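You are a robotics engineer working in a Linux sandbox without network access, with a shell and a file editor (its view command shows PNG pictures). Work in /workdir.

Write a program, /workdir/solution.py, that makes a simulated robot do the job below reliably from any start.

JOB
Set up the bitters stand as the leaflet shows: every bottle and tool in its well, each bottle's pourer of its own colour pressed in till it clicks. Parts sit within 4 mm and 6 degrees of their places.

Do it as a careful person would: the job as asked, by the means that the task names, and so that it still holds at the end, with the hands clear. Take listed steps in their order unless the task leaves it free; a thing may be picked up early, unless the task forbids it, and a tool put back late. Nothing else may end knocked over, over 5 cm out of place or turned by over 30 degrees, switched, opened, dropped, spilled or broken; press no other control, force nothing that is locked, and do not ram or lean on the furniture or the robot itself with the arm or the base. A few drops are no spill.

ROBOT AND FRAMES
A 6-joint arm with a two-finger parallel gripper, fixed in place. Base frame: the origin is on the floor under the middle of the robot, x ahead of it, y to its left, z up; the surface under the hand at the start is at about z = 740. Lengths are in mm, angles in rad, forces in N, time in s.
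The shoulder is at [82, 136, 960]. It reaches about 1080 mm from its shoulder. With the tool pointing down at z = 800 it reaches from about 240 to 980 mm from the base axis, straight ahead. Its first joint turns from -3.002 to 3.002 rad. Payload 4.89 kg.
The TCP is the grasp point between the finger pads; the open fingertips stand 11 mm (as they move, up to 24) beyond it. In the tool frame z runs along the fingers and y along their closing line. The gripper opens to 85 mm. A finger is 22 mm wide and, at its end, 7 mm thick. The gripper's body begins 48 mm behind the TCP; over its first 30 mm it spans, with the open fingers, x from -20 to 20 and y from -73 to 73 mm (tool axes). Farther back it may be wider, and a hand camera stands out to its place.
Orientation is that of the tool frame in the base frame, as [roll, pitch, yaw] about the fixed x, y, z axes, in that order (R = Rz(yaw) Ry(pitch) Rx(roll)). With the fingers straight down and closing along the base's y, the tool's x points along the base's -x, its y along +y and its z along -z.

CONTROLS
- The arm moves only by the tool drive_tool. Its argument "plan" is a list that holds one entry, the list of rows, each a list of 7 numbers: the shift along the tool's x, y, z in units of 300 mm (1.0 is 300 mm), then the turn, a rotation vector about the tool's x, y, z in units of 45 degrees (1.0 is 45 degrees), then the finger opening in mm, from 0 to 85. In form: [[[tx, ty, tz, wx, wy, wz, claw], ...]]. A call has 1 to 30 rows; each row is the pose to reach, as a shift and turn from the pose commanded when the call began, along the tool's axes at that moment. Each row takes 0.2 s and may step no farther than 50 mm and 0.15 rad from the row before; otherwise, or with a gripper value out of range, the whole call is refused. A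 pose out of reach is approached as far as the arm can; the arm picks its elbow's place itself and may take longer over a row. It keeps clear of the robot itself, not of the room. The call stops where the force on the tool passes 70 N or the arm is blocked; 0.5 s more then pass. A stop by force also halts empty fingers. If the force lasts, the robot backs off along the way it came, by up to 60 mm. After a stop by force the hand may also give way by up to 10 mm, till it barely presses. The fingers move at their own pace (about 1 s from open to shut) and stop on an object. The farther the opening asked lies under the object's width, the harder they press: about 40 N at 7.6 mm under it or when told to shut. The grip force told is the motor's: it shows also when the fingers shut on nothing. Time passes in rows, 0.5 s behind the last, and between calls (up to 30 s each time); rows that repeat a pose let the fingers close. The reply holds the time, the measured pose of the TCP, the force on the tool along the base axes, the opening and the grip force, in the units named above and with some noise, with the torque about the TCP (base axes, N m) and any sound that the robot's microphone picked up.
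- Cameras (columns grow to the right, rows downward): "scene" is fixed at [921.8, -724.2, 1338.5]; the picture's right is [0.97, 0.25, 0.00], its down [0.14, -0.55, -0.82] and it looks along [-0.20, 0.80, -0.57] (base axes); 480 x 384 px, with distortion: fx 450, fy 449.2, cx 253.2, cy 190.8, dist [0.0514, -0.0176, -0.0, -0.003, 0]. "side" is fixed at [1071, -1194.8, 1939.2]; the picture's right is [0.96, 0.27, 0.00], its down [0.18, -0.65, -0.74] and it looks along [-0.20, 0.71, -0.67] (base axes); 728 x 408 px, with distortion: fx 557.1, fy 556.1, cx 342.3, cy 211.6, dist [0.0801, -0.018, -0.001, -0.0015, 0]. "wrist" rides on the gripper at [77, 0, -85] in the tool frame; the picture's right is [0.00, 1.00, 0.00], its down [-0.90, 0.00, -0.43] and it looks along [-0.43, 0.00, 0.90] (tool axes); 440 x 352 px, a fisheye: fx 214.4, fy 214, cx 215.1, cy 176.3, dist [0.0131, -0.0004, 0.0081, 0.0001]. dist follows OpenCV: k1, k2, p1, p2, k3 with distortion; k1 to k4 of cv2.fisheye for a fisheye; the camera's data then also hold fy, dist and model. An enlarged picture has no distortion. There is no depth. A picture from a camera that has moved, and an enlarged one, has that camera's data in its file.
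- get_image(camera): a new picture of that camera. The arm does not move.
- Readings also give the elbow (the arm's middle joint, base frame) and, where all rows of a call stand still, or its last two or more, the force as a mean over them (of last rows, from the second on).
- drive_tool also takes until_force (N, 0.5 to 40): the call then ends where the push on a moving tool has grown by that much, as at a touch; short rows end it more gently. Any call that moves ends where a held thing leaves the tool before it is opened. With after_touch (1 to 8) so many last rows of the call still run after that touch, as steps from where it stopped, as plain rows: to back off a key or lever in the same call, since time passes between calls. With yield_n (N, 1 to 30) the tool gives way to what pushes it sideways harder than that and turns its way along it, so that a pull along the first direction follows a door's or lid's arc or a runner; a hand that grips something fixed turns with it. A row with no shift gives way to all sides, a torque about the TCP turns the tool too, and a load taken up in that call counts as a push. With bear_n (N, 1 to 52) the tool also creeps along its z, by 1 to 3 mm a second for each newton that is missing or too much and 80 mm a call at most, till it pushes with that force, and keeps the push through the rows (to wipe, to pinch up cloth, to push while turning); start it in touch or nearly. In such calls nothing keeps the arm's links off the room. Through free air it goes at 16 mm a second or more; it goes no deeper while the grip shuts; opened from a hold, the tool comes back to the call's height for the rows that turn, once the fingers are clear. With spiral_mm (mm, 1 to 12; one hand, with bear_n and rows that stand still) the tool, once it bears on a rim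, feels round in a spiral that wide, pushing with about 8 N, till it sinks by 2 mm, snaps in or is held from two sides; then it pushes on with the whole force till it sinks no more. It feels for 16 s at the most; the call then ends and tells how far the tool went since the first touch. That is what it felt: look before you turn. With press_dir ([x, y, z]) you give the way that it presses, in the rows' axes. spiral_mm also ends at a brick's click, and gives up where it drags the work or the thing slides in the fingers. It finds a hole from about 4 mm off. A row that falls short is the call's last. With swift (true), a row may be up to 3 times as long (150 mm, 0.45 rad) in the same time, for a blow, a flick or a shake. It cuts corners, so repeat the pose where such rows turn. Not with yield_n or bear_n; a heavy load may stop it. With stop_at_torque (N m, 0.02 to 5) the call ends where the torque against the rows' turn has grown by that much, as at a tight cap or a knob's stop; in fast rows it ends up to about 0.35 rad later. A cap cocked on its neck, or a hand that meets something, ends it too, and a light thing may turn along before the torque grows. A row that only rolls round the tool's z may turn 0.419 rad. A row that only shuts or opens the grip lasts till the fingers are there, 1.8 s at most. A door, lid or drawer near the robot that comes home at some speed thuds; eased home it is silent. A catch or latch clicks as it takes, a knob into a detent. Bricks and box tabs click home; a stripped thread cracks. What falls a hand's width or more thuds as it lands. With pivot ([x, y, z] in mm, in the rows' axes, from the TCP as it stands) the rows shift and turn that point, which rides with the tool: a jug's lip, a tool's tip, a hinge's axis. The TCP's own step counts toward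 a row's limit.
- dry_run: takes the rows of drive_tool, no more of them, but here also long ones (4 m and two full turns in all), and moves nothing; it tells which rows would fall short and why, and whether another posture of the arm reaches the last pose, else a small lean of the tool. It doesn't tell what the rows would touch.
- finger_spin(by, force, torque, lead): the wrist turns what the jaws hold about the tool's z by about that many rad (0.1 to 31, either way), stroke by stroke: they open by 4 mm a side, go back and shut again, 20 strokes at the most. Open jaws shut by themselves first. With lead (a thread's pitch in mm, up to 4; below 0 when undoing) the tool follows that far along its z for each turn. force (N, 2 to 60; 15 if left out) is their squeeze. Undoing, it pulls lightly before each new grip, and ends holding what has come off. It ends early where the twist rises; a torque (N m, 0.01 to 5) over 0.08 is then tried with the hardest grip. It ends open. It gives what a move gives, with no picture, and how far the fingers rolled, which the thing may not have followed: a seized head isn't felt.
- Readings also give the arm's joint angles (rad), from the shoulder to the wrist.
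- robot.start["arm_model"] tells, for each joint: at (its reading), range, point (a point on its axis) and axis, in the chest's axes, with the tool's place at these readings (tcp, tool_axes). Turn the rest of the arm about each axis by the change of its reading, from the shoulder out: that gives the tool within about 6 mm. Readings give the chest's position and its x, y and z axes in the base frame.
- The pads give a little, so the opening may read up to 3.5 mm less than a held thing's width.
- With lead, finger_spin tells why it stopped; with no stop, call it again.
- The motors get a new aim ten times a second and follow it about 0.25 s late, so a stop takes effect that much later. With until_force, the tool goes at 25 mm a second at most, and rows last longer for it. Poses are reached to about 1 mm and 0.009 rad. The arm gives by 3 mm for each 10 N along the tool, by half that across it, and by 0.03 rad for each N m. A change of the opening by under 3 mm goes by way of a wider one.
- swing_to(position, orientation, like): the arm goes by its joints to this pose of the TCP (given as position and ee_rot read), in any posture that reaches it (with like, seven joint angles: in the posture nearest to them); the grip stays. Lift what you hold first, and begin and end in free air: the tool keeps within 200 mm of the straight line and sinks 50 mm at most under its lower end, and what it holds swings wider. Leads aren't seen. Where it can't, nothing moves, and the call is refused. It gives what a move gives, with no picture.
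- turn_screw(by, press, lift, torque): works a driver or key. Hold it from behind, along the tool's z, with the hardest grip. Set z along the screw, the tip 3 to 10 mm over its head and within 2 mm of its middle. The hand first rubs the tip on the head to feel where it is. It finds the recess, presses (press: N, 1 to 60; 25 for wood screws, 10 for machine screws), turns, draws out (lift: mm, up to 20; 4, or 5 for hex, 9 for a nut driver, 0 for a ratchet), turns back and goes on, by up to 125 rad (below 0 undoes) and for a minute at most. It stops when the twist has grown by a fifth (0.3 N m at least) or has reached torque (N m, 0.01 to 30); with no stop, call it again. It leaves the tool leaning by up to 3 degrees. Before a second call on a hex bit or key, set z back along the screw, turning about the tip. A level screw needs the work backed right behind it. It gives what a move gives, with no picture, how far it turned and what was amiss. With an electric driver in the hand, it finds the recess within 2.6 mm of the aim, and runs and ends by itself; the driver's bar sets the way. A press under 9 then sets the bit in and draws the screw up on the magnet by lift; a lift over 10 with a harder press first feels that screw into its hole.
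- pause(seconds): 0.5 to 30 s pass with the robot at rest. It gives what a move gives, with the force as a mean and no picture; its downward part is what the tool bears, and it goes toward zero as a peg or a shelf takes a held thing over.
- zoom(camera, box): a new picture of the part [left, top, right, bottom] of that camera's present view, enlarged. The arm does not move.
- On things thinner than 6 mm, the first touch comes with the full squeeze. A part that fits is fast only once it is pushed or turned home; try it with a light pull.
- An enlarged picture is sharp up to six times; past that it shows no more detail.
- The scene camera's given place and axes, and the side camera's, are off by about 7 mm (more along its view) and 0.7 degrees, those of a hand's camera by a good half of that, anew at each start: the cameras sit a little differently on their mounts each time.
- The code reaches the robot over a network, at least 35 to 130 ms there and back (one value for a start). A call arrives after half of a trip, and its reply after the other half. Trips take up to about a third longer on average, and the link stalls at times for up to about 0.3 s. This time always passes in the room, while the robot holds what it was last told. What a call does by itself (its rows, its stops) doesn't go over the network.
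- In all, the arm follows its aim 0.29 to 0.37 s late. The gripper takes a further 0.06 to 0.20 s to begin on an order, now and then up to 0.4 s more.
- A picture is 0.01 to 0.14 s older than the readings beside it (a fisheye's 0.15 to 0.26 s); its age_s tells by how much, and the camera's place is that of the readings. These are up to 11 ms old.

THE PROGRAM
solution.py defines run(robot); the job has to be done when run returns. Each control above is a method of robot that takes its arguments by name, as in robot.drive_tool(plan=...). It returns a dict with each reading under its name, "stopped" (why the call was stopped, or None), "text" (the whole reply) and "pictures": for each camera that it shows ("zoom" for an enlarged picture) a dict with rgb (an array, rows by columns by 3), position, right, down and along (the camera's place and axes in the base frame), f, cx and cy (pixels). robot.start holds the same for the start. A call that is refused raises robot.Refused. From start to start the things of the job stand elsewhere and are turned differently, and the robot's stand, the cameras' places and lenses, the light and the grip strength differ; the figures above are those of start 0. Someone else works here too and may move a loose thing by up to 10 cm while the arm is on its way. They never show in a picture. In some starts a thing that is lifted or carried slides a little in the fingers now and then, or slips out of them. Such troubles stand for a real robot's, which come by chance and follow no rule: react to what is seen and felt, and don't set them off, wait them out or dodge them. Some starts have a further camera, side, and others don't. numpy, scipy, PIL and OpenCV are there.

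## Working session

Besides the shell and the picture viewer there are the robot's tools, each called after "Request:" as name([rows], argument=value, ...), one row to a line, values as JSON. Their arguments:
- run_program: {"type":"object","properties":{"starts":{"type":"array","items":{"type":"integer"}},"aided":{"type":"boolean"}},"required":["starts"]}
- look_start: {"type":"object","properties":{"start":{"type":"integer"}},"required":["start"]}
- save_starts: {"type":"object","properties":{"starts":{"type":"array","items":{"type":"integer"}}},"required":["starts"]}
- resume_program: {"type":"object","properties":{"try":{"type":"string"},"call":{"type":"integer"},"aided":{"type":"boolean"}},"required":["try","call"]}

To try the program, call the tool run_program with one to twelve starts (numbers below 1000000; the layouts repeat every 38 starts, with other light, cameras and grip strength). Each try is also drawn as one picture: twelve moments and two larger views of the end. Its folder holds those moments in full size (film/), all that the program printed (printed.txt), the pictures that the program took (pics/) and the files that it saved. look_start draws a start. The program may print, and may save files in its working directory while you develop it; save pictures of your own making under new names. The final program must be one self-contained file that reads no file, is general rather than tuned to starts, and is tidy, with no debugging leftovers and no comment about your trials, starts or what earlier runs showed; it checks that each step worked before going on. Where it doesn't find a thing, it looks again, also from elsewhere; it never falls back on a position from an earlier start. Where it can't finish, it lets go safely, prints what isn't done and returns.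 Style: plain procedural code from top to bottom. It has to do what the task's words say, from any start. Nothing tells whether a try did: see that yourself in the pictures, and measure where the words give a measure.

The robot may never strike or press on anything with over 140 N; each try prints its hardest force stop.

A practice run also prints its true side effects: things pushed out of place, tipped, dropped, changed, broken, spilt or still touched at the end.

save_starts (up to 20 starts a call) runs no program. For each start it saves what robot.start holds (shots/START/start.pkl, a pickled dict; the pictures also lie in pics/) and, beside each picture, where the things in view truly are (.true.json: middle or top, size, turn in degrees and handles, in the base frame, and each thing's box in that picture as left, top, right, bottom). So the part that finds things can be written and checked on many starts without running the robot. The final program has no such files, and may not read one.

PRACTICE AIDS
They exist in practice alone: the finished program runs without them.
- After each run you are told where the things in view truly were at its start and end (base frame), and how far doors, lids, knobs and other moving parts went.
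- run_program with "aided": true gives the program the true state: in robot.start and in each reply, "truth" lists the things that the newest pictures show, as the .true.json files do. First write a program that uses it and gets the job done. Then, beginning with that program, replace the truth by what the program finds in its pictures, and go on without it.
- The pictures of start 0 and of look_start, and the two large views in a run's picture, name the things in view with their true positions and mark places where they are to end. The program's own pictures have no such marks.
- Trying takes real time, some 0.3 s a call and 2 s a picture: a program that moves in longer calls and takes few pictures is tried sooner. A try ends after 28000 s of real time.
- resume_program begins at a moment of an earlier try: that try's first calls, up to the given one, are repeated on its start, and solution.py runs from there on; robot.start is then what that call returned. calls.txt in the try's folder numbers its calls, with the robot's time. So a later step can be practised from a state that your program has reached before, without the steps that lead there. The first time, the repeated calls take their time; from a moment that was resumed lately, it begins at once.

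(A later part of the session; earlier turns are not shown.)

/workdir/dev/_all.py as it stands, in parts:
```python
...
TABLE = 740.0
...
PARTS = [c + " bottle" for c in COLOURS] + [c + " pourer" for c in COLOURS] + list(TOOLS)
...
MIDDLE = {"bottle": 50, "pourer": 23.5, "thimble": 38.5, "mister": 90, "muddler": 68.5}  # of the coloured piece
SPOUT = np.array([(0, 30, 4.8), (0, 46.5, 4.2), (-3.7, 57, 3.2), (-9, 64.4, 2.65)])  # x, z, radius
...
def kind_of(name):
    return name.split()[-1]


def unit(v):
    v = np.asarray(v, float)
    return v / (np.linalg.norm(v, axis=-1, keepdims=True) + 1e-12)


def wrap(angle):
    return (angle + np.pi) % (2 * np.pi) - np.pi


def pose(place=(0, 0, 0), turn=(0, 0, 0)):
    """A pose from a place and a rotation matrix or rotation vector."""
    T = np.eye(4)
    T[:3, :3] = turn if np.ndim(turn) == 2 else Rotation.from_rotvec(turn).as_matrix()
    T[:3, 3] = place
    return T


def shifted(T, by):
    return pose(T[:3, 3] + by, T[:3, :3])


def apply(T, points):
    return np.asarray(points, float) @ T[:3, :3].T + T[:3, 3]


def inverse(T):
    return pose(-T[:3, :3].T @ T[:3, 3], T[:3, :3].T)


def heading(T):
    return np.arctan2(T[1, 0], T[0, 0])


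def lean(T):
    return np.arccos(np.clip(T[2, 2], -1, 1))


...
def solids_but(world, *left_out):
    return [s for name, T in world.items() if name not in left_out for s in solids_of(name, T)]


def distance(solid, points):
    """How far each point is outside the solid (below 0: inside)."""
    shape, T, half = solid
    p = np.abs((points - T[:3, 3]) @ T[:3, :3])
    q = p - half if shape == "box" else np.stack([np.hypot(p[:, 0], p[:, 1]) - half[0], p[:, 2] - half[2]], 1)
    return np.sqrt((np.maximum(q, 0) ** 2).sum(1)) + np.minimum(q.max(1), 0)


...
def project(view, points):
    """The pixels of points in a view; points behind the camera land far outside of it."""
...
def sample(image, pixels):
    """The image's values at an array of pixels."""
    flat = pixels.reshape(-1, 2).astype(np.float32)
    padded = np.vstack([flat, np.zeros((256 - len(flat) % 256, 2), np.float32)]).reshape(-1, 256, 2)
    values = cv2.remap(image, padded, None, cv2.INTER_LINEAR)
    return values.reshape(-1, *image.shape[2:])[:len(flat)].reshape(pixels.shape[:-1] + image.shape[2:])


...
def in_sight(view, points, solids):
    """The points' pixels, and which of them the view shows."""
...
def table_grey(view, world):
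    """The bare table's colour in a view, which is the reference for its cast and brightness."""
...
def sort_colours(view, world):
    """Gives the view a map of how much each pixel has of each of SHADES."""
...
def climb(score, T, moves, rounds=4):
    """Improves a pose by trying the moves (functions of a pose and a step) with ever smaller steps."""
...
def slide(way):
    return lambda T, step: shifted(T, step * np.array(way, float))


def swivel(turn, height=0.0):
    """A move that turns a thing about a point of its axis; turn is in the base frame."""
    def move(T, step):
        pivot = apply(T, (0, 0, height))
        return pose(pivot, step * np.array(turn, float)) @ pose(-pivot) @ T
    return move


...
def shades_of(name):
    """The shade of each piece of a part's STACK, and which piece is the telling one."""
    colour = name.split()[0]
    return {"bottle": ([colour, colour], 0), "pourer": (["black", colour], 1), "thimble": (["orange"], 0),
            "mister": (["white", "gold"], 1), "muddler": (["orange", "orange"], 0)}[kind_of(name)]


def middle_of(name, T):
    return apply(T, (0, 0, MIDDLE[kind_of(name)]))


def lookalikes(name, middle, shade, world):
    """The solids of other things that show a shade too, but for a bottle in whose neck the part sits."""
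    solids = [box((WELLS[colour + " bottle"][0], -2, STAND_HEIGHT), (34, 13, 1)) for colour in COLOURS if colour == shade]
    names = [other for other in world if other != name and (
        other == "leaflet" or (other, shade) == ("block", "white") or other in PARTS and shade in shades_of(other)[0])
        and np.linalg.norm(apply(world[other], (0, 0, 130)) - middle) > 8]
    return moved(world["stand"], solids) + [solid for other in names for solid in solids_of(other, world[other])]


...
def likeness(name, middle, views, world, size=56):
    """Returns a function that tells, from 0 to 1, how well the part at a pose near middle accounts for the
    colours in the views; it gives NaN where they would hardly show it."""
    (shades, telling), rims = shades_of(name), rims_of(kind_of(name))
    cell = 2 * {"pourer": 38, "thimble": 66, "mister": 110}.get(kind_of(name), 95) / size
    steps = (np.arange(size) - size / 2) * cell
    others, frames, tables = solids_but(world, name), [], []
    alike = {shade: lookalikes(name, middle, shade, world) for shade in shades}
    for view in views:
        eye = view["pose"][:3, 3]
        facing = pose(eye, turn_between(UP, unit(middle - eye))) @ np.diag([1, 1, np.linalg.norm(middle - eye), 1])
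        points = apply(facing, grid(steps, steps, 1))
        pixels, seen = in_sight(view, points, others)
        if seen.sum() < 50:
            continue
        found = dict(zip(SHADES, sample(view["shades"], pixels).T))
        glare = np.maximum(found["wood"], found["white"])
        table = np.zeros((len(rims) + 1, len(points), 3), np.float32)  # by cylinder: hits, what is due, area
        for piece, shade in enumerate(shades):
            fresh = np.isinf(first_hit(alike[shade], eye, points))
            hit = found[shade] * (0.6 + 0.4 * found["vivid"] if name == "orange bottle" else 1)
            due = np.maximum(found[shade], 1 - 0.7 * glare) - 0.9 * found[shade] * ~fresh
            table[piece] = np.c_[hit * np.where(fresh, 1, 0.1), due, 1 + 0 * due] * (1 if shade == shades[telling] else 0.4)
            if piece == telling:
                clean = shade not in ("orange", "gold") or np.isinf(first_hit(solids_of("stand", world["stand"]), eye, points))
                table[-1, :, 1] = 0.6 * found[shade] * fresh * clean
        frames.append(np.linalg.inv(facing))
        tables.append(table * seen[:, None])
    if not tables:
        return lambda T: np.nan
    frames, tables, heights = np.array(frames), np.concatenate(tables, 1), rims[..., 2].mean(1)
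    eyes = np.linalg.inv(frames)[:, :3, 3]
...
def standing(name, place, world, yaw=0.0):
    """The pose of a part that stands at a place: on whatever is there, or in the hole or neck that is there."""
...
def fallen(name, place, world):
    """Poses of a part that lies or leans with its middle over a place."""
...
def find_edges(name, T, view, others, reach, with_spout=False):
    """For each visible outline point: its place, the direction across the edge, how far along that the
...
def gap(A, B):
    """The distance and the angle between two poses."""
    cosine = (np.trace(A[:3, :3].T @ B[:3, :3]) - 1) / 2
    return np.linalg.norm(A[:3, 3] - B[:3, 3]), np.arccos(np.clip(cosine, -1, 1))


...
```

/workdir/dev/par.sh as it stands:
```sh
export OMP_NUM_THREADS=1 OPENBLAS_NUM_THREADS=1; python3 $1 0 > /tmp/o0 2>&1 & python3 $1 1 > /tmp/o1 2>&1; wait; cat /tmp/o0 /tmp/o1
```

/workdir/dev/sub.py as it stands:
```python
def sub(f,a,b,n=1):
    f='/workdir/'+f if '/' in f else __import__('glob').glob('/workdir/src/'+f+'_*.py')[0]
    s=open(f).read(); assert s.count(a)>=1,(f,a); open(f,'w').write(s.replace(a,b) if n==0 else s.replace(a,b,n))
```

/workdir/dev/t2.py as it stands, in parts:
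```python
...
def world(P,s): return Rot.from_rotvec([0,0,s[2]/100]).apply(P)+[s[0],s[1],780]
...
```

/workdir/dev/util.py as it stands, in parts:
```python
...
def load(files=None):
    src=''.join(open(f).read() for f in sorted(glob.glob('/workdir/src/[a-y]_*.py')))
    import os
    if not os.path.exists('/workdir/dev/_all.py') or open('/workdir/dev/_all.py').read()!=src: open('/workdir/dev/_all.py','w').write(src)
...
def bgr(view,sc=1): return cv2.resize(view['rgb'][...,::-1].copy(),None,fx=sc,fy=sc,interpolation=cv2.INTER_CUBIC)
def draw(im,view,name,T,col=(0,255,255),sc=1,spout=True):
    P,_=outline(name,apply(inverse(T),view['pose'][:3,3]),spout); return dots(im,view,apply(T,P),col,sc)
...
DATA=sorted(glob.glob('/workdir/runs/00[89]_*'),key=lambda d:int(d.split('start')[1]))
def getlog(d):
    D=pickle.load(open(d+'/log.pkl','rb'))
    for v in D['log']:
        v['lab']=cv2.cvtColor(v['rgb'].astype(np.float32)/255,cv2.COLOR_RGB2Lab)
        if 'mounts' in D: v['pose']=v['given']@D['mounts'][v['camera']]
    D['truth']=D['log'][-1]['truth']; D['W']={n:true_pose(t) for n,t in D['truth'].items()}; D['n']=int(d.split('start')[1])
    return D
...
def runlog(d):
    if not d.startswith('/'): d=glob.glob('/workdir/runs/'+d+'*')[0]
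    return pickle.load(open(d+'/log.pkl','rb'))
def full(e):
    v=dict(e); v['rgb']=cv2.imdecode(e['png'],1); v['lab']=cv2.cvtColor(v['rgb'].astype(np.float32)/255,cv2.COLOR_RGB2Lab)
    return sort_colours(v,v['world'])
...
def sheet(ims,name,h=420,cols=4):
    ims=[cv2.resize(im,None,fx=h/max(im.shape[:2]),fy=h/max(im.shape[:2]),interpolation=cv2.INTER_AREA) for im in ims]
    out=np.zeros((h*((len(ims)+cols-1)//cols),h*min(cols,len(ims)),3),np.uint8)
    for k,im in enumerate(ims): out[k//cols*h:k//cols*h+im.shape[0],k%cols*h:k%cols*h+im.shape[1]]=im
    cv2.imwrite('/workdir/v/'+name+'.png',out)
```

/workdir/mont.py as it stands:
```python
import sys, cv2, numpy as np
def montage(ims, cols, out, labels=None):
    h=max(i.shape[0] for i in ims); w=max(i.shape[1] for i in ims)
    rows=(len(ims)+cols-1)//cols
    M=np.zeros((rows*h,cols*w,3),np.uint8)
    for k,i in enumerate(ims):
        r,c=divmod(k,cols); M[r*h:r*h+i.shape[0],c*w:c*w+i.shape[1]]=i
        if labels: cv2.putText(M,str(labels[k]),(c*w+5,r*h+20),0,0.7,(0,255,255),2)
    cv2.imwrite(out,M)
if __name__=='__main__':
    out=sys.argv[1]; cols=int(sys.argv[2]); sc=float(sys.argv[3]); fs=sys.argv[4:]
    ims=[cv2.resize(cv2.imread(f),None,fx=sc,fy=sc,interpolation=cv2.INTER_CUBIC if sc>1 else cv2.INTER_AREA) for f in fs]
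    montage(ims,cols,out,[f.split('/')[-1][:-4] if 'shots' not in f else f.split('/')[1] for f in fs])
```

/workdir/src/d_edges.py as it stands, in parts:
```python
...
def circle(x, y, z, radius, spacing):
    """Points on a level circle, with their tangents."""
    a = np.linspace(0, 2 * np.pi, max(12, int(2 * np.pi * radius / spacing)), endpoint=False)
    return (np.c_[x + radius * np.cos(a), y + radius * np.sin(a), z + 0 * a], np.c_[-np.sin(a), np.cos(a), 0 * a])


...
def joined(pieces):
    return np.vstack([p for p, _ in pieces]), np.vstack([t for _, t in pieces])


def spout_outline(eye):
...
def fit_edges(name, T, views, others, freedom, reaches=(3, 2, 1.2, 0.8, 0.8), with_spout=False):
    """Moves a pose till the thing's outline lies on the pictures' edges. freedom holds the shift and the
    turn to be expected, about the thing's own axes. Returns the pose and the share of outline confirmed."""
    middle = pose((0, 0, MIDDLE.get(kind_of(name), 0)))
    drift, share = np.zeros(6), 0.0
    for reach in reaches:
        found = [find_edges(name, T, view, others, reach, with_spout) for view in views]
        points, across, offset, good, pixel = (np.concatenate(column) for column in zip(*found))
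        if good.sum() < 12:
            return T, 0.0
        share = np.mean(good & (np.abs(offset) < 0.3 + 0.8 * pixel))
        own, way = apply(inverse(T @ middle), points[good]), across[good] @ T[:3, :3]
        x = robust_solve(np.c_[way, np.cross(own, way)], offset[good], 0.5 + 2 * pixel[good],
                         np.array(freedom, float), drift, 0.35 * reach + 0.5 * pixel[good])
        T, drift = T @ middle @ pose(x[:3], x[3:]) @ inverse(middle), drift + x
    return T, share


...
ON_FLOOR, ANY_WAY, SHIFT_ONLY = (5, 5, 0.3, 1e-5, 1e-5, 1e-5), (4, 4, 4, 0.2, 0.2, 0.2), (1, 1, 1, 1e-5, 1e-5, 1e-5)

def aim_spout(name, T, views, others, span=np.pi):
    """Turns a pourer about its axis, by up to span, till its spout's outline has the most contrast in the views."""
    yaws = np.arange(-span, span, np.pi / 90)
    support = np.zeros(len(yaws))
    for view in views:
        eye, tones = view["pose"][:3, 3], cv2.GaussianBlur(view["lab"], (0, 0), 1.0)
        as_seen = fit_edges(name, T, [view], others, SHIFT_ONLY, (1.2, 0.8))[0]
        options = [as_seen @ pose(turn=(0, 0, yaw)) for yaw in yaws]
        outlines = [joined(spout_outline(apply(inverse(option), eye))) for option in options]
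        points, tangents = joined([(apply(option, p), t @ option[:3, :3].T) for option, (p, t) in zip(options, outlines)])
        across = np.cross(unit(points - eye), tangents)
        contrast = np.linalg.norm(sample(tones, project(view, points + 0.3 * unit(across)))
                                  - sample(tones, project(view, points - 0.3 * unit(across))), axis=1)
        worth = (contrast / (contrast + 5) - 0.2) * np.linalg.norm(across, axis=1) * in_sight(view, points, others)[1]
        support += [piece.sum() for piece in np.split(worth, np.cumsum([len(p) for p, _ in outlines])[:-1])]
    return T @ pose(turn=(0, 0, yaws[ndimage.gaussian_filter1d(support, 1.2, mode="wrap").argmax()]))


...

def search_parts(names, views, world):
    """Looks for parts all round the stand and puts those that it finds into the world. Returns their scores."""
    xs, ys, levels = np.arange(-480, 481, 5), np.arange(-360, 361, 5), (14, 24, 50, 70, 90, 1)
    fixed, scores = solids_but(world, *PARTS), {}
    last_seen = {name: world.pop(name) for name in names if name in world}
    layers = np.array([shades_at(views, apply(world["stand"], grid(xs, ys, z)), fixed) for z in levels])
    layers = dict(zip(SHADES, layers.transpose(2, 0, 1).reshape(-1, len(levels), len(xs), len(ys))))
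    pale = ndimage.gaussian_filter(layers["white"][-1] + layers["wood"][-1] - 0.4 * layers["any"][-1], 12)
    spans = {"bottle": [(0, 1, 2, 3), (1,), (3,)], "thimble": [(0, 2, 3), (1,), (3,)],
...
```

View /workdir/v/a1.png

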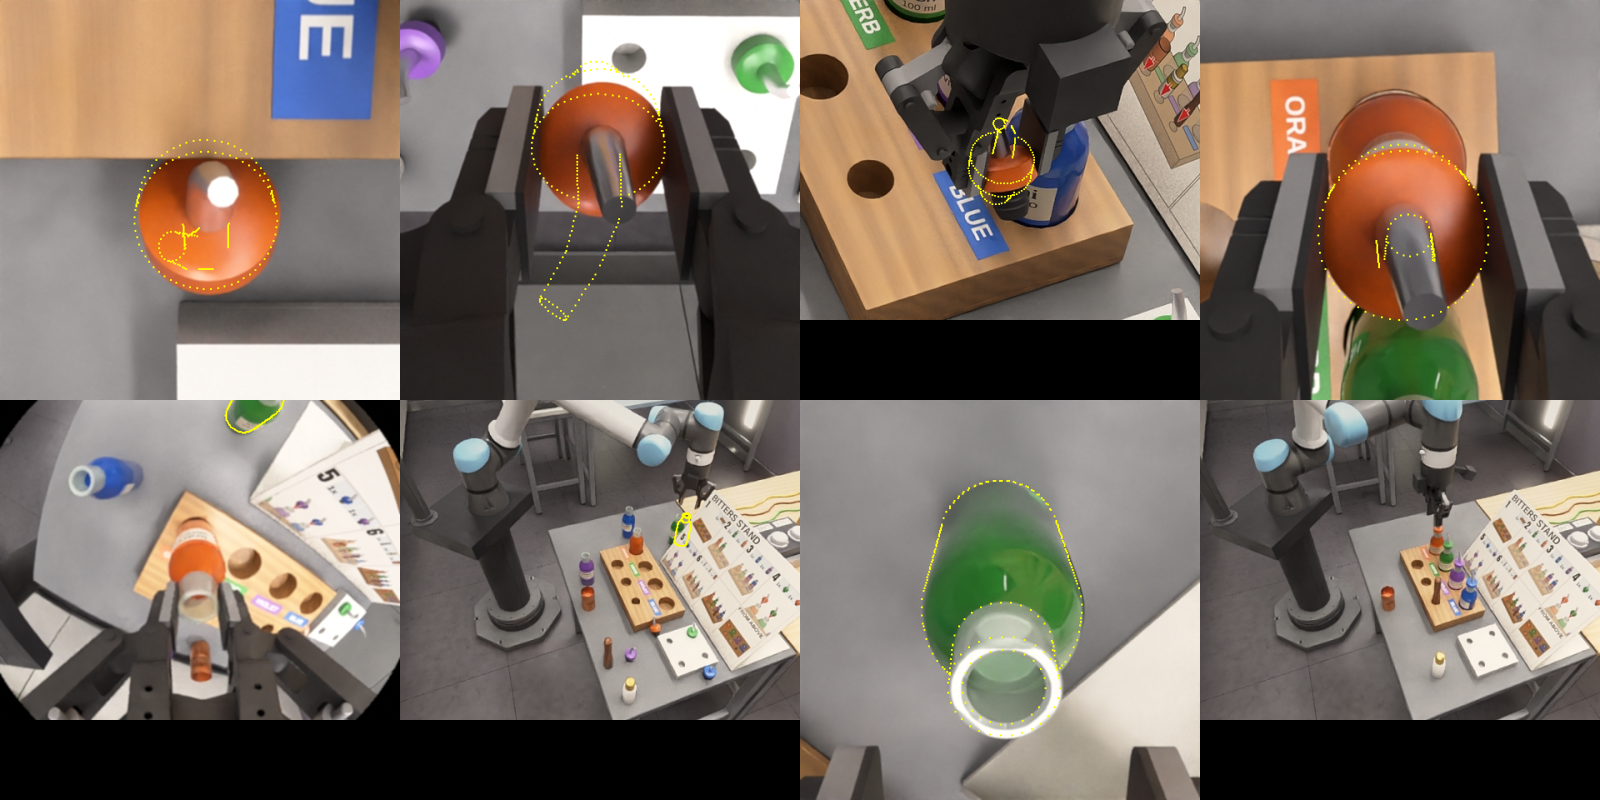

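```bash
cd /workdir/dev && cat >> util.py <<'EOF'
import re
def cases(pat,kinds=('measure','fit_held'),only=None):
    for d in sorted(glob.glob('/workdir/runs/'+pat)):
        L=runlog(d); by={e['call']:e for e in L}; hist={}
        greys={c:np.median([table_grey(full(e),e['world']) for e in [e for e in L if e['camera']==c and e['call']>19 and 'model' in e][:4]],0) for c in ('wrist',)}
        for l in open(d+'/trace.txt'):
            m=re.match(r'\[(\d+) .*?\] (measure|fit_held) (\d)v ([\d.]+) ([a-z ]+?) \[',l)
            if not m: continue
            c,k,nv,q,n=int(m[1]),m[2],int(m[3]),float(m[4]),m[5]
            if c not in by or by[c]['camera']!='wrist' or 'model' in by[c]: continue
            if k=='measure': hist.setdefault(n,[]).append(c); cs=hist[n][-nv:]
            else: cs=[c]
            if k not in kinds or (only and only not in n): continue
            for x in cs: by[x].setdefault('usual grey',greys['wrist'])
            yield dict(tag=f"{d.split('start')[1]}:{c}",kind=k,name=n,views=[full(by[x]) for x in cs],world=by[c]['world'],truth=by[c]['truth'][n],old=q,pinch=by[c]['pinch'],tcp=by[c]['tcp'])
def judge(n,T,t):
    e=apply(T,(0,0,t['size'][2]/2))-t['centre']; ye=np.degrees(wrap(heading(T)-np.radians(t['yaw']))) if 'pourer' in n else 0
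    return e,np.degrees(lean(T))-t['tilt'],ye
EOF
python3 - <<'EOF'
from sub import sub
# lookalikes: the host bottle counts round a seated pourer, but not within it
sub('c','''def lookalikes(name, middle, shade, world):
    """The solids of other things that show a shade too, but for a bottle in whose neck the part sits."""''','''def lookalikes(name, shade, world):
    """The solids of other things that show a shade too."""''')
sub('c','''other in PARTS and shade in shades_of(other)[0])
        and np.linalg.norm(apply(world[other], (0, 0, 130)) - middle) > 8]
''','''other in PARTS and shade in shades_of(other)[0])]
''')
sub('c','''lookalikes(name, middle, shade, world) for shade in shades}
''','''lookalikes(name, shade, world) for shade in shades}
    in_neck = kind_of(name) == "pourer" and middle[2] > TABLE + 110
''')
sub('c','''            due = np.maximum(found[shade], 1 - 0.7 * glare) - 0.9 * found[shade] * ~fresh
            table[piece] = np.c_[hit * np.where(fresh, 1, 0.1), due, 1 + 0 * due] * (1 if shade == shades[telling] else 0.4)
''','''            worth = np.where(fresh | in_neck, 1, 0.1)
            due = np.maximum(found[shade], 1 - 0.7 * glare) - (1 - worth) * found[shade]
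            weight = 1 if shade == shades[telling] else 0 if in_neck else 0.4
            table[piece] = weight * np.c_[hit * worth, due, np.ones(len(points))]
''')
s=open('/workdir/src/d_edges.py').read()
a=s.index('def aim_spout'); b=s.index('def search_parts')
s=s[:a]+'''def aim_spout(name, T, views, others):
    """Turns a pourer about its axis till its spout's outline has the most contrast in the views."""
    yaws = np.arange(0, 2 * np.pi, np.pi / 90)
    support = np.zeros(len(yaws))
    for view in views:
        eye, tones = view["pose"][:3, 3], cv2.GaussianBlur(view["lab"], (0, 0), 1.0)
        as_seen = fit_edges(name, T, [view], others, SHIFT_ONLY, (1.2, 0.8))[0]
        options = [as_seen @ pose(turn=(0, 0, yaw)) for yaw in yaws]
        outlines = [joined(spout_outline(apply(inverse(option), eye))) for option in options]
        points, tangents = joined([(apply(option, p), t @ option[:3, :3].T) for option, (p, t) in zip(options, outlines)])
        across = np.cross(unit(points - eye), tangents)
        contrast = np.linalg.norm(sample(tones, project(view, points + 0.3 * unit(across)))
                                  - sample(tones, project(view, points - 0.3 * unit(across))), axis=1)
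        worth = (contrast / (contrast + 5) - 0.2) * np.linalg.norm(across, axis=1) * in_sight(view, points, others)[1]
        support += [piece.sum() for piece in np.split(worth, np.cumsum([len(p) for p, _ in outlines])[:-1])]
    support = ndimage.gaussian_filter1d(ndimage.zoom(support, 4, mode="grid-wrap", grid_mode=True), 4, mode="wrap")
    return T @ pose(turn=(0, 0, (support.argmax() - 1.5) * np.pi / 360))


def measure(name, place, views, world, rough=False):
    """The pose of a part near a place, standing or fallen, and how sure that is from 0 to 1: first from its
    colours, then from its edges, and last from a pourer's spout. Returns (sureness, pose)."""
    upright, others, kind = standing(name, place, world), solids_but(world, name), kind_of(name)
    likely = likeness(name, middle_of(name, upright), views, world)

    def colours(T):
        return np.nan_to_num(likely(T))

    def fitted(T, freedom, reaches, with_spout=False):
        T, share = fit_edges(name, T, views, others, freedom, reaches, with_spout)
        return share * min(1.0, colours(T) / 0.7), T

    def best_of(options, count, freedom):
        options = sorted(options, key=lambda option: -option[0])[:count]
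        if kind == "pourer" and not rough:
            options = [fitted(aim_spout(name, T, views, others), freedom, (1.5, 1, 0.7), True) for _, T in options]
        return max(options, key=lambda option: option[0], default=(0, upright))

    def walk(way):
        return lambda T, step: standing(name, T[:3, 3] + step * np.array(way), world)
    starts = [climb(colours, upright, [walk((4, 0, 0)), walk((0, 4, 0))], rounds=3)[1]] + [upright] * (not rough)
    options = [fitted(start, ON_FLOOR, (4, 3, 2, 1.2, 0.8)) for start in starts]
    if max(sureness for sureness, _ in options) < 0.8 and not rough:
        options += [fitted(shifted(starts[0], way), ON_FLOOR, (3, 2, 1.2, 0.8)) for way in circle(0, 0, 0, 5, 3)[0][::2]]
    best = best_of(options, 1, ON_FLOOR)
    if best[0] > (0.82 if kind == "pourer" else 0.55):
        return best
    guesses = sorted(fallen(name, starts[0][:3, 3] if colours(starts[0]) > 0.4 else place, world), key=colours)
    moves = [slide(4 * way) for way in np.eye(3)] + [swivel(0.2 * way, MIDDLE[kind]) for way in np.eye(3)]
    options = [fitted(start, ANY_WAY, (4, 3, 3, 2, 2, 1.2, 0.8)[3 * rough:]) for guess in guesses[-2 if rough else -8:]
               for start in (guess, climb(colours, guess, moves, rounds=2)[1])[rough:]]
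    options = sorted((option for option in options if 0.15 < lean(option[1]) < 2.1), key=lambda option: -option[0])
    options = [(sureness, T) for k, (sureness, T) in enumerate(options)
               if all(T[:3, 2] @ other[:3, 2] < 0.985 for _, other in options[:k])]
    sureness, T = best_of(options, 3, ANY_WAY)
    return (sureness - 0.06, T) if sureness - 0.06 > best[0] and lean(T) > 0.15 else best


def fit_held(name, views, world, tool, pinch):
    """The pose of a part in the fingers, which may have slid or swung about the pinch. Returns (sureness, pose)."""
    start, others, (x, y, z) = world[name], solids_but(world, name), tool[:3, :3].T
    likely = likeness(name, middle_of(name, start), views, world)
    swing_by = swivel(y, pinch[2])

    def fitted(T, with_spout=False):
        across = y @ T[:3, :3]
        facing = pose(turn=(0, 0, np.arctan2(across[1], across[0]) - np.pi / 2))  # turns its y to the closing line
        freedom = (3, 0.7, 3, 0.02, 0.08, 1e-5) if abs(across[2]) < 0.5 else (2, 2, 1, 0.1, 0.1, 1e-5)
        for reaches in ((3, 3, 2), (2, 1.2, 0.8, 0.6)):
            T, share = fit_edges(name, T @ facing, views, others, freedom, reaches)
            T = T @ inverse(facing)
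        return fit_edges(name, T, views, others, SHIFT_ONLY, (0.8,), True)[1] if with_spout else share, T

    options = [fitted(start, True)]
    if options[0][0] < 0.82 or gap(options[0][1], start)[0] > 3:
        for swing in (0, -0.3, 0.3, -0.6, 0.6):
            guess = climb(lambda T: np.nan_to_num(likely(T)), swing_by(start, swing), [slide(5 * x), slide(5 * z)], 3)[1]
            share, T = fitted(guess)
            if kind_of(name) == "pourer" and share > 0.5:
                share, T = fitted(aim_spout(name, T, views, others), True)
            options.append((share - 0.05, T))
    return max(options, key=lambda option: option[0])


'''+s[b:]
open('/workdir/src/d_edges.py','w').write(s)
EOF
cat > t12.py <<'EOF'
from util import *
k=int(sys.argv[1]); R=[]; t00=time.time()
for pat in (['010*','012_start3','012_start0'],['012_start7','012_start17'])[k]:
  for c in cases(pat,only='pourer'):
    n=c['name']; W=c['world']; t0=time.time()
    q,T=measure(n,middle_of(n,W[n]),c['views'],W) if c['kind']=='measure' else fit_held(n,c['views'],W,c['tcp'],c['pinch'])
    e,te,ye=judge(n,T,c['truth']); R.append((c['kind']=='measure',q,np.abs(e).max(),te,ye,time.time()-t0))
    if q<0.7 or np.abs(e).max()>2.8 or abs(te)>3 or abs(ye)>(3 if c['kind']=='measure' else 6): print(c['tag'],c['kind'][0],len(c['views']),n[0],f"{c['old']:.2f}>{q:.2f}",e.round(1),f"t{c['truth']['tilt']}{te:+.0f} y{ye:.0f}")
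R=np.array(R); print(len(R),'median',np.median(np.abs(R[R[:,0]==1]),0),np.median(np.abs(R[R[:,0]==0]),0),'time',R[:,-1].sum())
EOF
bash par.sh t12.py
```

```text
9:156 f 1 o 0.90>0.86 [ 0.6 -0.2  0.3] t0+0 y-174
9:196 f 1 g 1.00>0.75 [-0.2  1.6 -0.8] t0+17 y19
3:173 f 1 o 0.80>0.78 [1.9 0.3 0.8] t37-7 y8
3:179 f 1 o 0.77>0.83 [2.1 0.2 1.6] t18-8 y4
3:182 f 1 o 0.87>0.81 [1.7 0.9 1.2] t15-8 y3
3:185 f 1 o 0.94>0.80 [1.3 0.2 0.7] t13-8 y8
3:199 m 2 o 0.66>0.61 [ 1.2 -0.1 -0.3] t0+0 y-0
3:227 m 2 o 0.74>0.94 [  3.5  -2.  -70.8] t0+29 y-101
3:330 m 1 b 0.83>0.99 [ 0.3 -0.3 -0.3] t0+0 y-4
0:209 m 2 p 0.76>0.77 [0.  0.4 2.1] t67-2 y-4
0:215 m 3 p 0.72>0.71 [-0.1  0.3  2.2] t67-2 y-12
0:224 f 1 p 0.96>0.91 [-0.1  1.1  0.3] t66+0 y-11
0:243 m 1 p 0.60>0.89 [ 0.7  1.5 -0.3] t0+0 y98
81 median [1.   0.95 0.94 0.   0.75 0.7 ] [0.   0.91 1.14 0.31 1.25 0.18] time 123.0733003616333
7:169 m 1 g 0.76>0.96 [-1.1  1.  -0.3] t0+0 y4
7:192 m 1 p 0.87>0.89 [-0.3 -0.2  0.5] t90-0 y179
7:201 m 3 p 0.83>0.79 [-0.2  0.3  1.5] t90-1 y-4
7:208 f 1 p 0.94>0.86 [-0.5  1.1  0.3] t92+0 y-12
7:245 f 1 p 0.95>0.79 [-1.   3.   2.1] t2-2 y114
7:248 f 1 p 0.96>0.83 [-0.7  2.6  1.5] t2-2 y8
7:251 f 1 p 0.95>0.82 [-1.8  2.8  1.8] t2-2 y113
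7:284 f 1 p 0.97>0.83 [0.4 2.4 1.7] t1-1 y6
17:190 m 1 g 0.78>0.89 [-0.4 -0.5 -0.3] t0+0 y87
17:233 m 3 p 0.87>0.85 [-0.5  0.1  0.8] t90-1 y8
17:244 f 1 p 0.95>0.91 [-0.4 -0.1  3.2] t90-2 y10
17:248 f 1 p 0.94>0.88 [-1.3 -0.2  3. ] t91-1 y37
17:251 f 1 p 0.96>0.90 [-1.6  0.1  2.9] t92-2 y25
17:294 m 1 b 0.54>0.60 [-4.6 18.1 -2.5] t90+0 y-180
17:328 m 2 b 0.81>0.81 [-1.3  0.  -0.7] t90-1 y6
17:332 m 3 b 0.84>0.79 [-1.5 -0.2 -0.8] t90-1 y5
17:340 f 1 b 0.98>0.86 [-2.9  0.8  3. ] t90-2 y8
17:346 f 1 b 0.98>0.90 [ 0.8 -2.8  1.9] t2-2 y-4
17:485 m 1 p 0.77>0.81 [-0.2 -0.2 -0.4] t0+0 y109
86 median [1.   0.89 0.82 0.   0.75 2.03] [0.   0.89 1.13 0.41 2.09 0.16] time 224.189035654068
```

```bash
cd /workdir/dev && cat > t10.py <<'EOF'
from util import *
S=[]
def evidence(name,T,view,others):
    yaws=np.arange(0,2*np.pi,np.pi/90)
    eye,tones=view["pose"][:3,3],cv2.GaussianBlur(view["lab"],(0,0),1.0)
    as_seen=fit_edges(name,T,[view],others,SHIFT_ONLY,(1.2,0.8))[0]
    out=[]
    for yaw in yaws:
        O=as_seen@pose(turn=(0,0,yaw)); pcs=spout_outline(apply(inverse(O),eye)); p,t=joined(pcs)
        end=np.arange(len(p))>=len(p)-len(pcs[-1][0])
        p,t=apply(O,p),t@O[:3,:3].T; c=np.cross(unit(p-eye),t); a=0.3*unit(c); b=0.3*unit(np.cross(c,p-eye))
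        con=np.linalg.norm(sample(tones,project(view,p+a))-sample(tones,project(view,p-a)),axis=1)
        alo=np.linalg.norm(sample(tones,project(view,p+b))-sample(tones,project(view,p-b)),axis=1)
        tipdir=O[:3,:3]@unit([SPOUT[-1,0]-SPOUT[-2,0],0,SPOUT[-1,1]-SPOUT[-2,1]]); tip=apply(O,(SPOUT[-1,0],0,SPOUT[-1,1]))
        out.append((con,alo,np.linalg.norm(c,axis=1),end*max(0,tipdir@unit(eye-tip))))
    return out
if sys.argv[1]=='0':
  for d in DATA:
    D=getlog(d); W=pickle.load(open(d+'/W.pkl','rb'))
    for n in PARTS[4:8]:
        t=D['truth'][n]
        if t['tilt']: continue
        for v in [sort_colours(v,W) for v in D['log'] if v['tag']==n]:
            T=fit_edges(n,W[n],[v],solids_but(W,n),ON_FLOOR)[0]
            S.append((f"{D['n']}{n[0]}",wrap(np.radians(t['yaw'])-heading(T)),evidence(n,T,v,solids_but(W,n))))
else:
  for c in cases('01[02]*',only='pourer'):
    n=c['name']; v=c['views'][-1]; W=c['world']; t=c['truth']
    if t['tilt']>1: continue
    T=W[n]; T=pose(np.array(t['centre'])-[0,0,33.5],(0,0,0)) if c['kind']=='measure' else T
    T=fit_edges(n,T,[v],solids_but(W,n),(2,2,.5,1e-5,1e-5,1e-5))[0]
    S.append((c['tag']+c['kind'][0],wrap(np.radians(t['yaw'])-heading(T)),evidence(n,T,v,solids_but(W,n))))
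pickle.dump(S,open(f'/tmp/sp{sys.argv[1]}.pkl','wb'))
EOF
bash par.sh t10.py; cat > t11.py <<'EOF'
import pickle,numpy as np
from scipy import ndimage
S=pickle.load(open('/tmp/sp0.pkl','rb'))+pickle.load(open('/tmp/sp1.pkl','rb')); print(len(S))
def ev(f,tag):
    E=[]
    for n,y,o in S:
        s=np.array([f(*x) for x in o]); k=ndimage.gaussian_filter1d(s,1.2,mode='wrap').argmax()
        E.append((k*2-np.degrees(y)+180)%360-180)
    E=np.abs(E); print(tag,'>30:',(E>30).sum(),'>6:',(E>6).sum(),'>3:',(E>3).sum(),[S[i][0] for i in np.flatnonzero(E>30)][:7])
ev(lambda c,a,l,e:((c/(c+5)-.2)*l).sum(),'now')
for w in (0,1,2):
  for b in (0.05,0.2):
    ev(lambda c,a,l,e:((c/(c+5)-b)*l*(1+w*e)).sum(),f'w{w} b{b}')
    ev(lambda c,a,l,e:(((c-a)/(c+a+4)-b+.05)*l*(1+w*e)).sum(),f'dir w{w} b{b}')
EOF
python3 t11.py
```

```text
196
now >30: 7 >6: 8 >3: 20 ['0:200m', '0:243m', '0:267m', '17:190m', '17:485m', '7:242f', '7:284f']
w0 b0.05 >30: 8 >6: 10 >3: 22 ['0:200m', '0:238m', '0:243m', '0:267m', '17:176f', '17:190m', '17:485m']
dir w0 b0.05 >30: 2 >6: 4 >3: 9 ['7:242f', '7:284f']
w0 b0.2 >30: 7 >6: 8 >3: 20 ['0:200m', '0:243m', '0:267m', '17:190m', '17:485m', '7:242f', '7:284f']
dir w0 b0.2 >30: 2 >6: 4 >3: 8 ['7:242f', '7:284f']
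w1 b0.05 >30: 8 >6: 10 >3: 23 ['0o', '0:200m', '0:267m', '17:190m', '17:356m', '3:317f', '7:155f']
dir w1 b0.05 >30: 2 >6: 4 >3: 9 ['7:242f', '7:284f']
w1 b0.2 >30: 8 >6: 9 >3: 21 ['0o', '20g', '0:200m', '17:356m', '3:317f', '7:155f', '7:242f']
dir w1 b0.2 >30: 2 >6: 4 >3: 8 ['7:242f', '7:284f']
w2 b0.05 >30: 21 >6: 24 >3: 33 ['0o', '3p', '7g', '10g', '20g', '23p', '37o']
dir w2 b0.05 >30: 2 >6: 4 >3: 8 ['7:242f', '7:284f']
w2 b0.2 >30: 17 >6: 19 >3: 32 ['0o', '4g', '7g', '10g', '20g', '20g', '23p']
dir w2 b0.2 >30: 2 >6: 4 >3: 7 ['7:242f', '7:284f']
```

```bash
cd /workdir/dev && python3 - <<'EOF'
from sub import sub
sub('d','''        across = np.cross(unit(points - eye), tangents)
        contrast = np.linalg.norm(sample(tones, project(view, points + 0.3 * unit(across)))
                                  - sample(tones, project(view, points - 0.3 * unit(across))), axis=1)
        worth = (contrast / (contrast + 5) - 0.2) * np.linalg.norm(across, axis=1) * in_sight(view, points, others)[1]
''','''        normals = np.cross(unit(points - eye), tangents)
        across, along = (np.linalg.norm(sample(tones, project(view, points + step))
                                        - sample(tones, project(view, points - step)), axis=1)
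                         for step in 0.3 * unit([normals, np.cross(normals, points - eye)]))
        worth = ((across - along) / (across + along + 4) - 0.1) * np.linalg.norm(normals, axis=1)
        worth *= in_sight(view, points, others)[1]
''')
sub('d','''        share = np.mean(good & (np.abs(offset) < 0.3 + 0.8 * pixel))
''','''        share = np.sum(good & (np.abs(offset) < 0.3 + 0.8 * pixel)) / max(len(good), 40)
''')
sub('d','''    options = sorted((option for option in options if 0.15 < lean(option[1]) < 2.1), key=lambda option: -option[0])
    options = [(sureness, T) for k, (sureness, T) in enumerate(options)
               if all(T[:3, 2] @ other[:3, 2] < 0.985 for _, other in options[:k])]
''','''    options = [(sureness, T) for sureness, T in sorted(options, key=lambda option: -option[0]) if 0.15 < lean(T) < 2.1
               and min(distance(solid, middle_of(name, T)[None])[0] for solid in others) > 7]
    options = [(sureness, T) for k, (sureness, T) in enumerate(options)
               if all(T[:3, 2] @ other[:3, 2] < 0.985 for _, other in options[:k])]
''')
sub('d','''    if options[0][0] < 0.82 or gap''','''    if options[0][0] < 0.75 or gap''')
sub('d','''            options.append((share - 0.05, T))
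''','''            options.append((share - 0.1, T))
    if len(options)>1: print('   held',[(round(float(q),2),round(float(np.degrees(lean(T))))) for q,T in options])
''')
EOF
sed -i 's/in (\[.010.*\[k\]:/in (["010*","012_start3","012_start0"],["012_start7","012_start17"])[k]:/' t12.py; bash par.sh t12.py
```

```text
9:156 f 1 o 0.90>0.86 [ 0.6 -0.2  0.3] t0+0 y-174
   held [(0.64, 2), (0.68, 2), (0.76, 17), (0.57, 2), (0.77, 17), (0.46, 16)]
9:196 f 1 g 1.00>0.77 [-0.2  1.6 -0.8] t0+17 y148
   held [(0.37, 6), (0.41, 7), (0.71, 30), (0.3, 10), (0.71, 35), (0.27, 19)]
   held [(0.75, 11), (0.74, 12), (0.78, 18), (0.49, 1), (0.61, 29), (0.49, 38)]
   held [(0.76, 10), (0.81, 10), (0.75, 17), (0.67, 9), (0.25, 37), (0.45, 21)]
3:179 f 1 o 0.77>0.81 [2.1 0.2 1.6] t18-8 y4
   held [(0.67, 7), (0.76, 7), (0.66, 17), (0.42, 28), (0.29, 43), (0.5, 33)]
3:182 f 1 o 0.87>0.76 [1.7 0.9 1.2] t15-8 y3
   held [(0.75, 5), (0.71, 5), (0.62, 16), (0.63, 5), (0.6, 23), (0.38, 36)]
3:185 f 1 o 0.94>0.75 [1.4 0.2 0.8] t13-8 y169
3:199 m 2 o 0.66>0.60 [ 1.2 -0.1 -0.3] t0+0 y0
0:209 m 2 p 0.76>0.77 [0.  0.4 2.1] t67-2 y-4
0:215 m 3 p 0.72>0.71 [-0.1  0.3  2.2] t67-2 y-12
0:224 f 1 p 0.96>0.91 [-0.1  1.1  0.3] t66+0 y-11
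81 median [1.   0.95 0.91 0.   0.75 0.76] [0.   0.91 1.14 0.31 1.25 0.19] time 117.14363360404968
7:192 m 1 p 0.87>0.87 [-0.3 -0.1  0.7] t90-1 y179
7:201 m 3 p 0.83>0.78 [-0.2  0.3  1.5] t90-1 y-4
7:245 f 1 p 0.95>0.75 [-1.   3.   2.1] t2-2 y-35
7:248 f 1 p 0.96>0.83 [-0.7  2.6  1.5] t2-2 y8
7:251 f 1 p 0.95>0.75 [-1.8  2.8  1.8] t2-2 y-34
7:284 f 1 p 0.97>0.83 [0.4 2.4 1.7] t1-1 y6
17:233 m 3 p 0.87>0.84 [-0.5  0.1  0.8] t90-1 y7
17:244 f 1 p 0.95>0.91 [-0.4 -0.1  3.2] t90-2 y10
17:248 f 1 p 0.94>0.88 [-1.3 -0.2  3. ] t91-1 y37
17:251 f 1 p 0.96>0.90 [-1.6  0.1  2.9] t92-2 y25
17:294 m 1 b 0.54>0.55 [-4.6 18.2 -2.8] t90+0 y0
17:328 m 2 b 0.81>0.82 [-1.3 -0.  -0.7] t90-1 y6
17:332 m 3 b 0.84>0.81 [-1.5 -0.2 -0.8] t90-1 y5
   held [(0.86, 88), (0.76, 88), (0.66, 88), (0.75, 88), (0.38, 57), (0.51, 120)]
17:340 f 1 b 0.98>0.86 [-2.9  0.8  3. ] t90-2 y8
17:346 f 1 b 0.98>0.90 [ 0.8 -2.8  1.9] t2-2 y-4
86 median [1.   0.89 0.82 0.   0.53 2.1 ] [0.   0.89 1.12 0.41 2.07 0.18] time 224.06468200683594
```

```bash
cd /workdir/dev && python3 - <<'EOF'
from sub import sub
sub('d','''    if options[0][0] < 0.75 or gap''','''    if options[0][0] < 0.65 or gap''')
sub('d','''            options.append((share - 0.1, T))
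    if len(options)>1: print('   held',[(round(float(q),2),round(float(np.degrees(lean(T))))) for q,T in options])
''','''            options.append((share - 0.15, T))
''')
EOF
cat > t9.py <<'EOF'
from util import *
ims=[]
want={'9:196','3:179','3:185','7:245','7:248','17:340','17:248','0:224'}
for c in cases('01[02]*',kinds=('fit_held',),only='pourer'):
    if c['tag'] in want:
        n=c['name']; q,T=fit_held(n,c['views'],c['world'],c['tcp'],c['pinch']); v=c['views'][0]; print(c['tag'],round(q,2),judge(n,T,c['truth']))
        ims.append(draw(bgr(v),v,n,T))
sheet(ims,'a1',400)
EOF
python3 t9.py
```

```text
9:196 0.72 (array([-0.16,  1.62, -0.76]), np.float64(17.203841446992616), np.float64(148.16259787457372))
0:224 0.91 (array([-0.12,  1.06,  0.28]), np.float64(0.2659559942429155), np.float64(-11.243970255142912))
17:248 0.88 (array([-1.32, -0.16,  3.03]), np.float64(-1.3727547207547843), np.float64(37.459145730073644))
17:340 0.86 (array([-2.88,  0.76,  2.97]), np.float64(-1.8325957628892695), np.float64(8.148757718386642))
3:179 0.76 (array([2.16, 0.13, 1.62]), np.float64(-8.040824009764727), np.float64(164.06823484160273))
3:185 0.75 (array([1.36, 0.15, 0.76]), np.float64(-7.849943019467762), np.float64(169.1148627860602))
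7:245 0.75 (array([-1.01,  2.98,  2.07]), np.float64(-1.8313481852513847), np.float64(-34.688359520609886))
7:248 0.83 (array([-0.7 ,  2.65,  1.54]), np.float64(-1.817572454101167), np.float64(7.78948475257956))
```

View /workdir/v/a1.png

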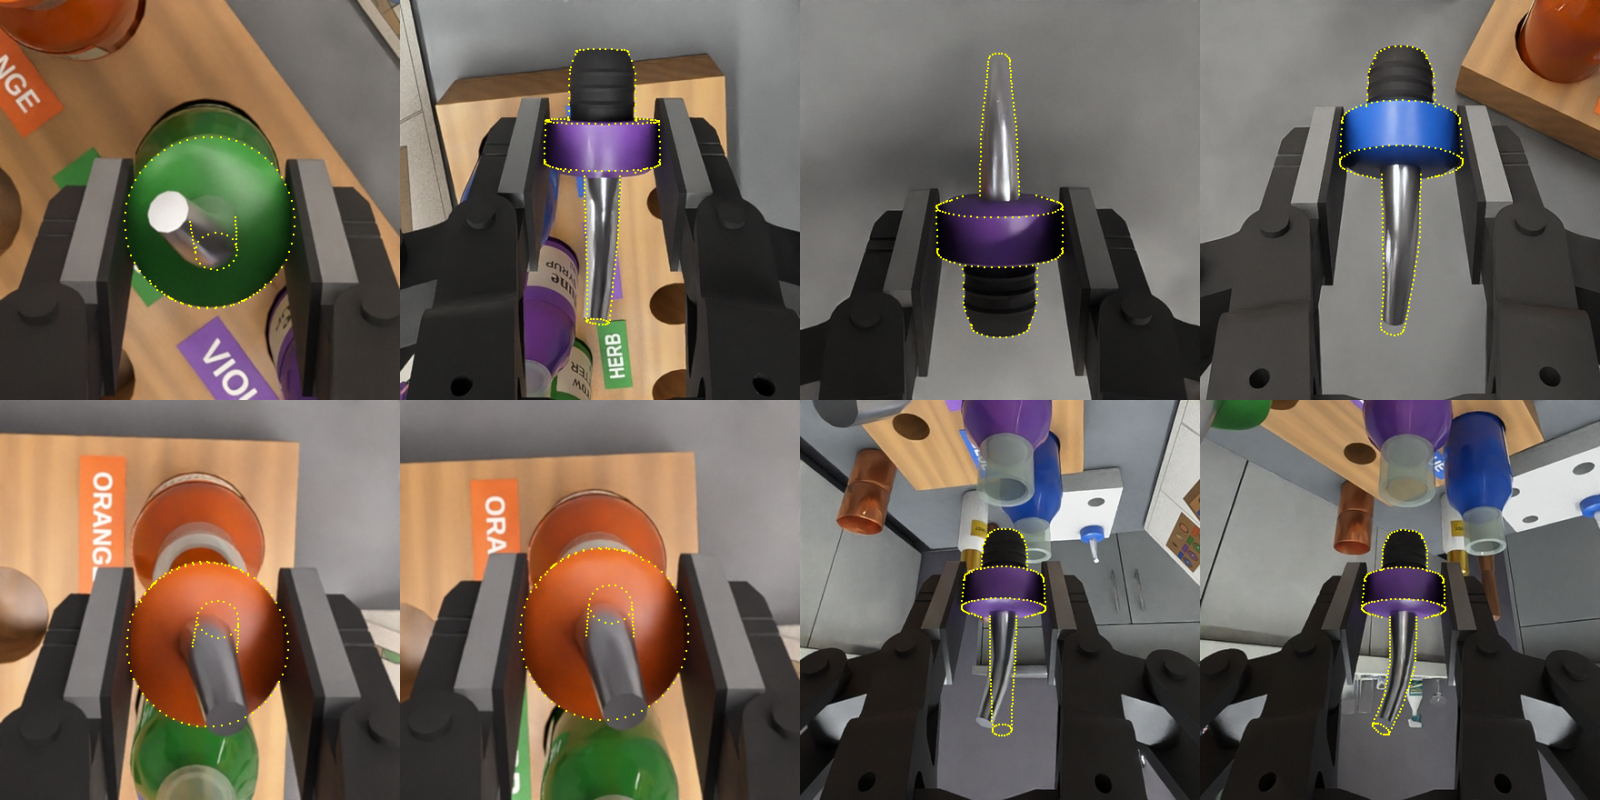

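```bash
cd /workdir/dev && python3 - <<'EOF'
from sub import sub
sub('d','''with_spout=False):
    """Moves a pose till the thing's outline lies on the pictures' edges. freedom holds the shift and the
    turn to be expected, about the thing's own axes. Returns the pose and the share of outline confirmed."""
    middle = pose((0, 0, MIDDLE.get(kind_of(name), 0)))
''','''with_spout=False, spin=0.0):
    """Moves a pose till the thing's outline lies on the pictures' edges. freedom holds the shift and the turn to be
    expected, about the thing's own axes turned by spin. Returns the pose and the share of outline confirmed."""
    middle = pose((0, 0, MIDDLE.get(kind_of(name), 0)), (0, 0, spin))
''')
sub('d','''across[good] @ T[:3, :3]
''','''across[good] @ (T @ middle)[:3, :3]
''')
s=open('/workdir/src/d_edges.py').read()
a=s.index('def fit_held'); b=s.index('def search_parts')
s=s[:a]+'''def fit_held(name, views, world, tool, pinch):
    """The pose of a part in the fingers, which may have slid or swung about the pinch. Returns (sureness, pose)."""
    start, others, (x, y, z) = world[name], solids_but(world, name), tool[:3, :3].T
    likely = likeness(name, middle_of(name, start), views, world)
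    across = y @ start[:3, :3]
    freedom = (3, 0.7, 3, 0.02, 0.06, 0.04) if abs(across[2]) < 0.5 else (2, 2, 1, 0.1, 0.1, 0.04)

    def fitted(T):
        spin = np.arctan2(across[1], across[0]) - np.pi / 2  # turns the part's y to the closing line
        return fit_edges(name, T, views, others, freedom, (3, 3, 2, 2, 1.2, 0.8, 0.6), True, spin)[::-1]
    options = [fitted(start)]
    if options[0][0] < 0.65 or gap(options[0][1], start)[0] > 3:
        options.append(fitted(options[0][1]))
        for swing in (0, -0.25, 0.25, -0.5, 0.5):
            guess = swivel(y, pinch[2])(start, swing)
            share, T = fitted(climb(lambda T: np.nan_to_num(likely(T)), guess, [slide(5 * x), slide(5 * z)], 3)[1])
            options.append((share - 0.05 - 0.2 * gap(T, start)[1], T))
    return max(options, key=lambda option: option[0])


'''+s[b:]
open('/workdir/src/d_edges.py','w').write(s)
EOF
cat > t13.py <<'EOF'
from util import *
k=int(sys.argv[1]); R={}
for pat in (["010*","012_start3","012_start0"],["012_start7","012_start17"])[k]:
  for c in cases(pat,kinds=('fit_held',)):
    n=c['name']; W=c['world']; t0=time.time()
    q,T=fit_held(n,c['views'],W,c['tcp'],c['pinch']); e,te,ye=judge(n,T,c['truth']); e0,te0,ye0=judge(n,W[n],c['truth'])
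    s=unit(middle_of(n,T)-c['views'][0]['pose'][:3,3]); R.setdefault(kind_of(n),[]).append((e@s,e0@s,np.linalg.norm(e[:2]),np.linalg.norm(e0[:2]),abs(te),abs(ye),abs(ye0),q))
    if q<0.7 or np.abs(e).max()>2.5 or abs(te)>2.5: print(c['tag'],n,f"{c['old']:.2f}>{q:.2f}",e0.round(1),e.round(1),f"t{c['truth']['tilt']}{te:+.0f} y{ye0:.0f}>{ye:.0f}")
for n,r in R.items(): print(n,len(r),np.median(r,0))
EOF
bash par.sh t13.py
```

```text
3:173 orange pourer 0.80>0.57 [ 2.4 -1.7  2.5] [2.1 0.3 1.1] t37-10 y-80>-82
3:176 orange pourer 0.69>0.73 [ 1.9 -2.2  2.6] [1.4 0.2 1.7] t19-5 y-160>-159
3:179 orange pourer 0.77>0.69 [ 2.2 -0.   2.9] [2.5 0.2 4.4] t18-17 y164>164
3:182 orange pourer 0.87>0.66 [2.2 0.6 2.3] [2.8 0.6 2.2] t15-13 y124>125
3:185 orange pourer 0.94>0.83 [ 1.6 -0.4  1.9] [ 1.6 -0.   1.8] t13-12 y169>170
3:439 thimble 0.99>0.99 [-0.1  1.3 -0.6] [-0.5  2.6 -2.1] t0+1 y0>0
bottle 26 [-0.91 -0.28  0.86  0.78  0.34  0.    0.    0.89]
pourer 29 [0.22 0.01 1.25 1.18 0.36 1.27 1.   0.96]
muddler 4 [0.8  1.31 1.   0.9  0.27 0.   0.   0.99]
mister 5 [0.19 0.2  0.77 0.85 0.07 0.   0.   0.97]
thimble 4 [2.88 1.68 2.15 1.6  0.88 0.   0.   0.97]
7:245 purple pourer 0.95>0.79 [-0.8  2.7  1.7] [-0.9  2.8  2. ] t2-2 y-35>-35
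17:244 purple pourer 0.95>0.93 [-0.3 -0.6  1.7] [-0.4 -0.1  3.1] t90-2 y7>10
17:248 purple pourer 0.94>0.90 [-1.  -0.1  2.6] [-1.3 -0.2  3.1] t91-1 y27>37
17:251 purple pourer 0.96>0.91 [-1.1  0.4  2.5] [-1.5  0.2  2.6] t92-2 y23>21
bottle 16 [-1.19 -0.23  0.54  0.55  0.41  0.    0.    0.9 ]
pourer 33 [-0.04 -0.56  0.81  0.92  0.43  1.05  2.01  0.95]
muddler 4 [0.32 0.58 0.75 0.68 0.22 0.   0.   0.96]
mister 4 [-0.16  0.07  0.22  0.44  0.4   0.    0.    0.98]
thimble 5 [2.17 1.62 1.62 1.22 0.81 0.   0.   0.97]
```

```bash
cd /workdir/dev && cat > t9.py <<'EOF'
from util import *
ims=[]; seen=set()
for c in cases('01[02]*',kinds=('fit_held',),only='thimble'):
    n=c['name']; v=c['views'][0]; r=c['tag'].split(':')[0]
    if r in seen: continue
    seen.add(r); ims.append(draw(bgr(v,2),v,n,c['world'][n],sc=2))
    p,a,o,g,px=find_edges(n,c['world'][n],v,[],2); own=apply(inverse(c['world'][n]),p); out=np.sign((a@c['world'][n][:3,:3]*own*[1,1,0]).sum(1))
    top=own[:,2]>76.9; print(r,'top',np.percentile((o*out)[top&g],[10,30,50,70,90]),'side',np.percentile((o*out)[~top&g],[10,50,90]))
sheet(ims[:3],'a1',600)
EOF
python3 t9.py
```

```text
9 top [-1.31 -0.88 -0.53 -0.08  0.2 ] side [-1.   -0.32  0.79]
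17 top [-1.1  -0.81 -0.26  0.03  0.22] side [-0.91 -0.49  0.84]
3 top [-1.09 -0.99 -0.36 -0.17 -0.1 ] side [-0.54 -0.15  0.01]
7 top [-1.12 -0.52 -0.29 -0.17 -0.01] side [-0.47 -0.16  0.02]
```

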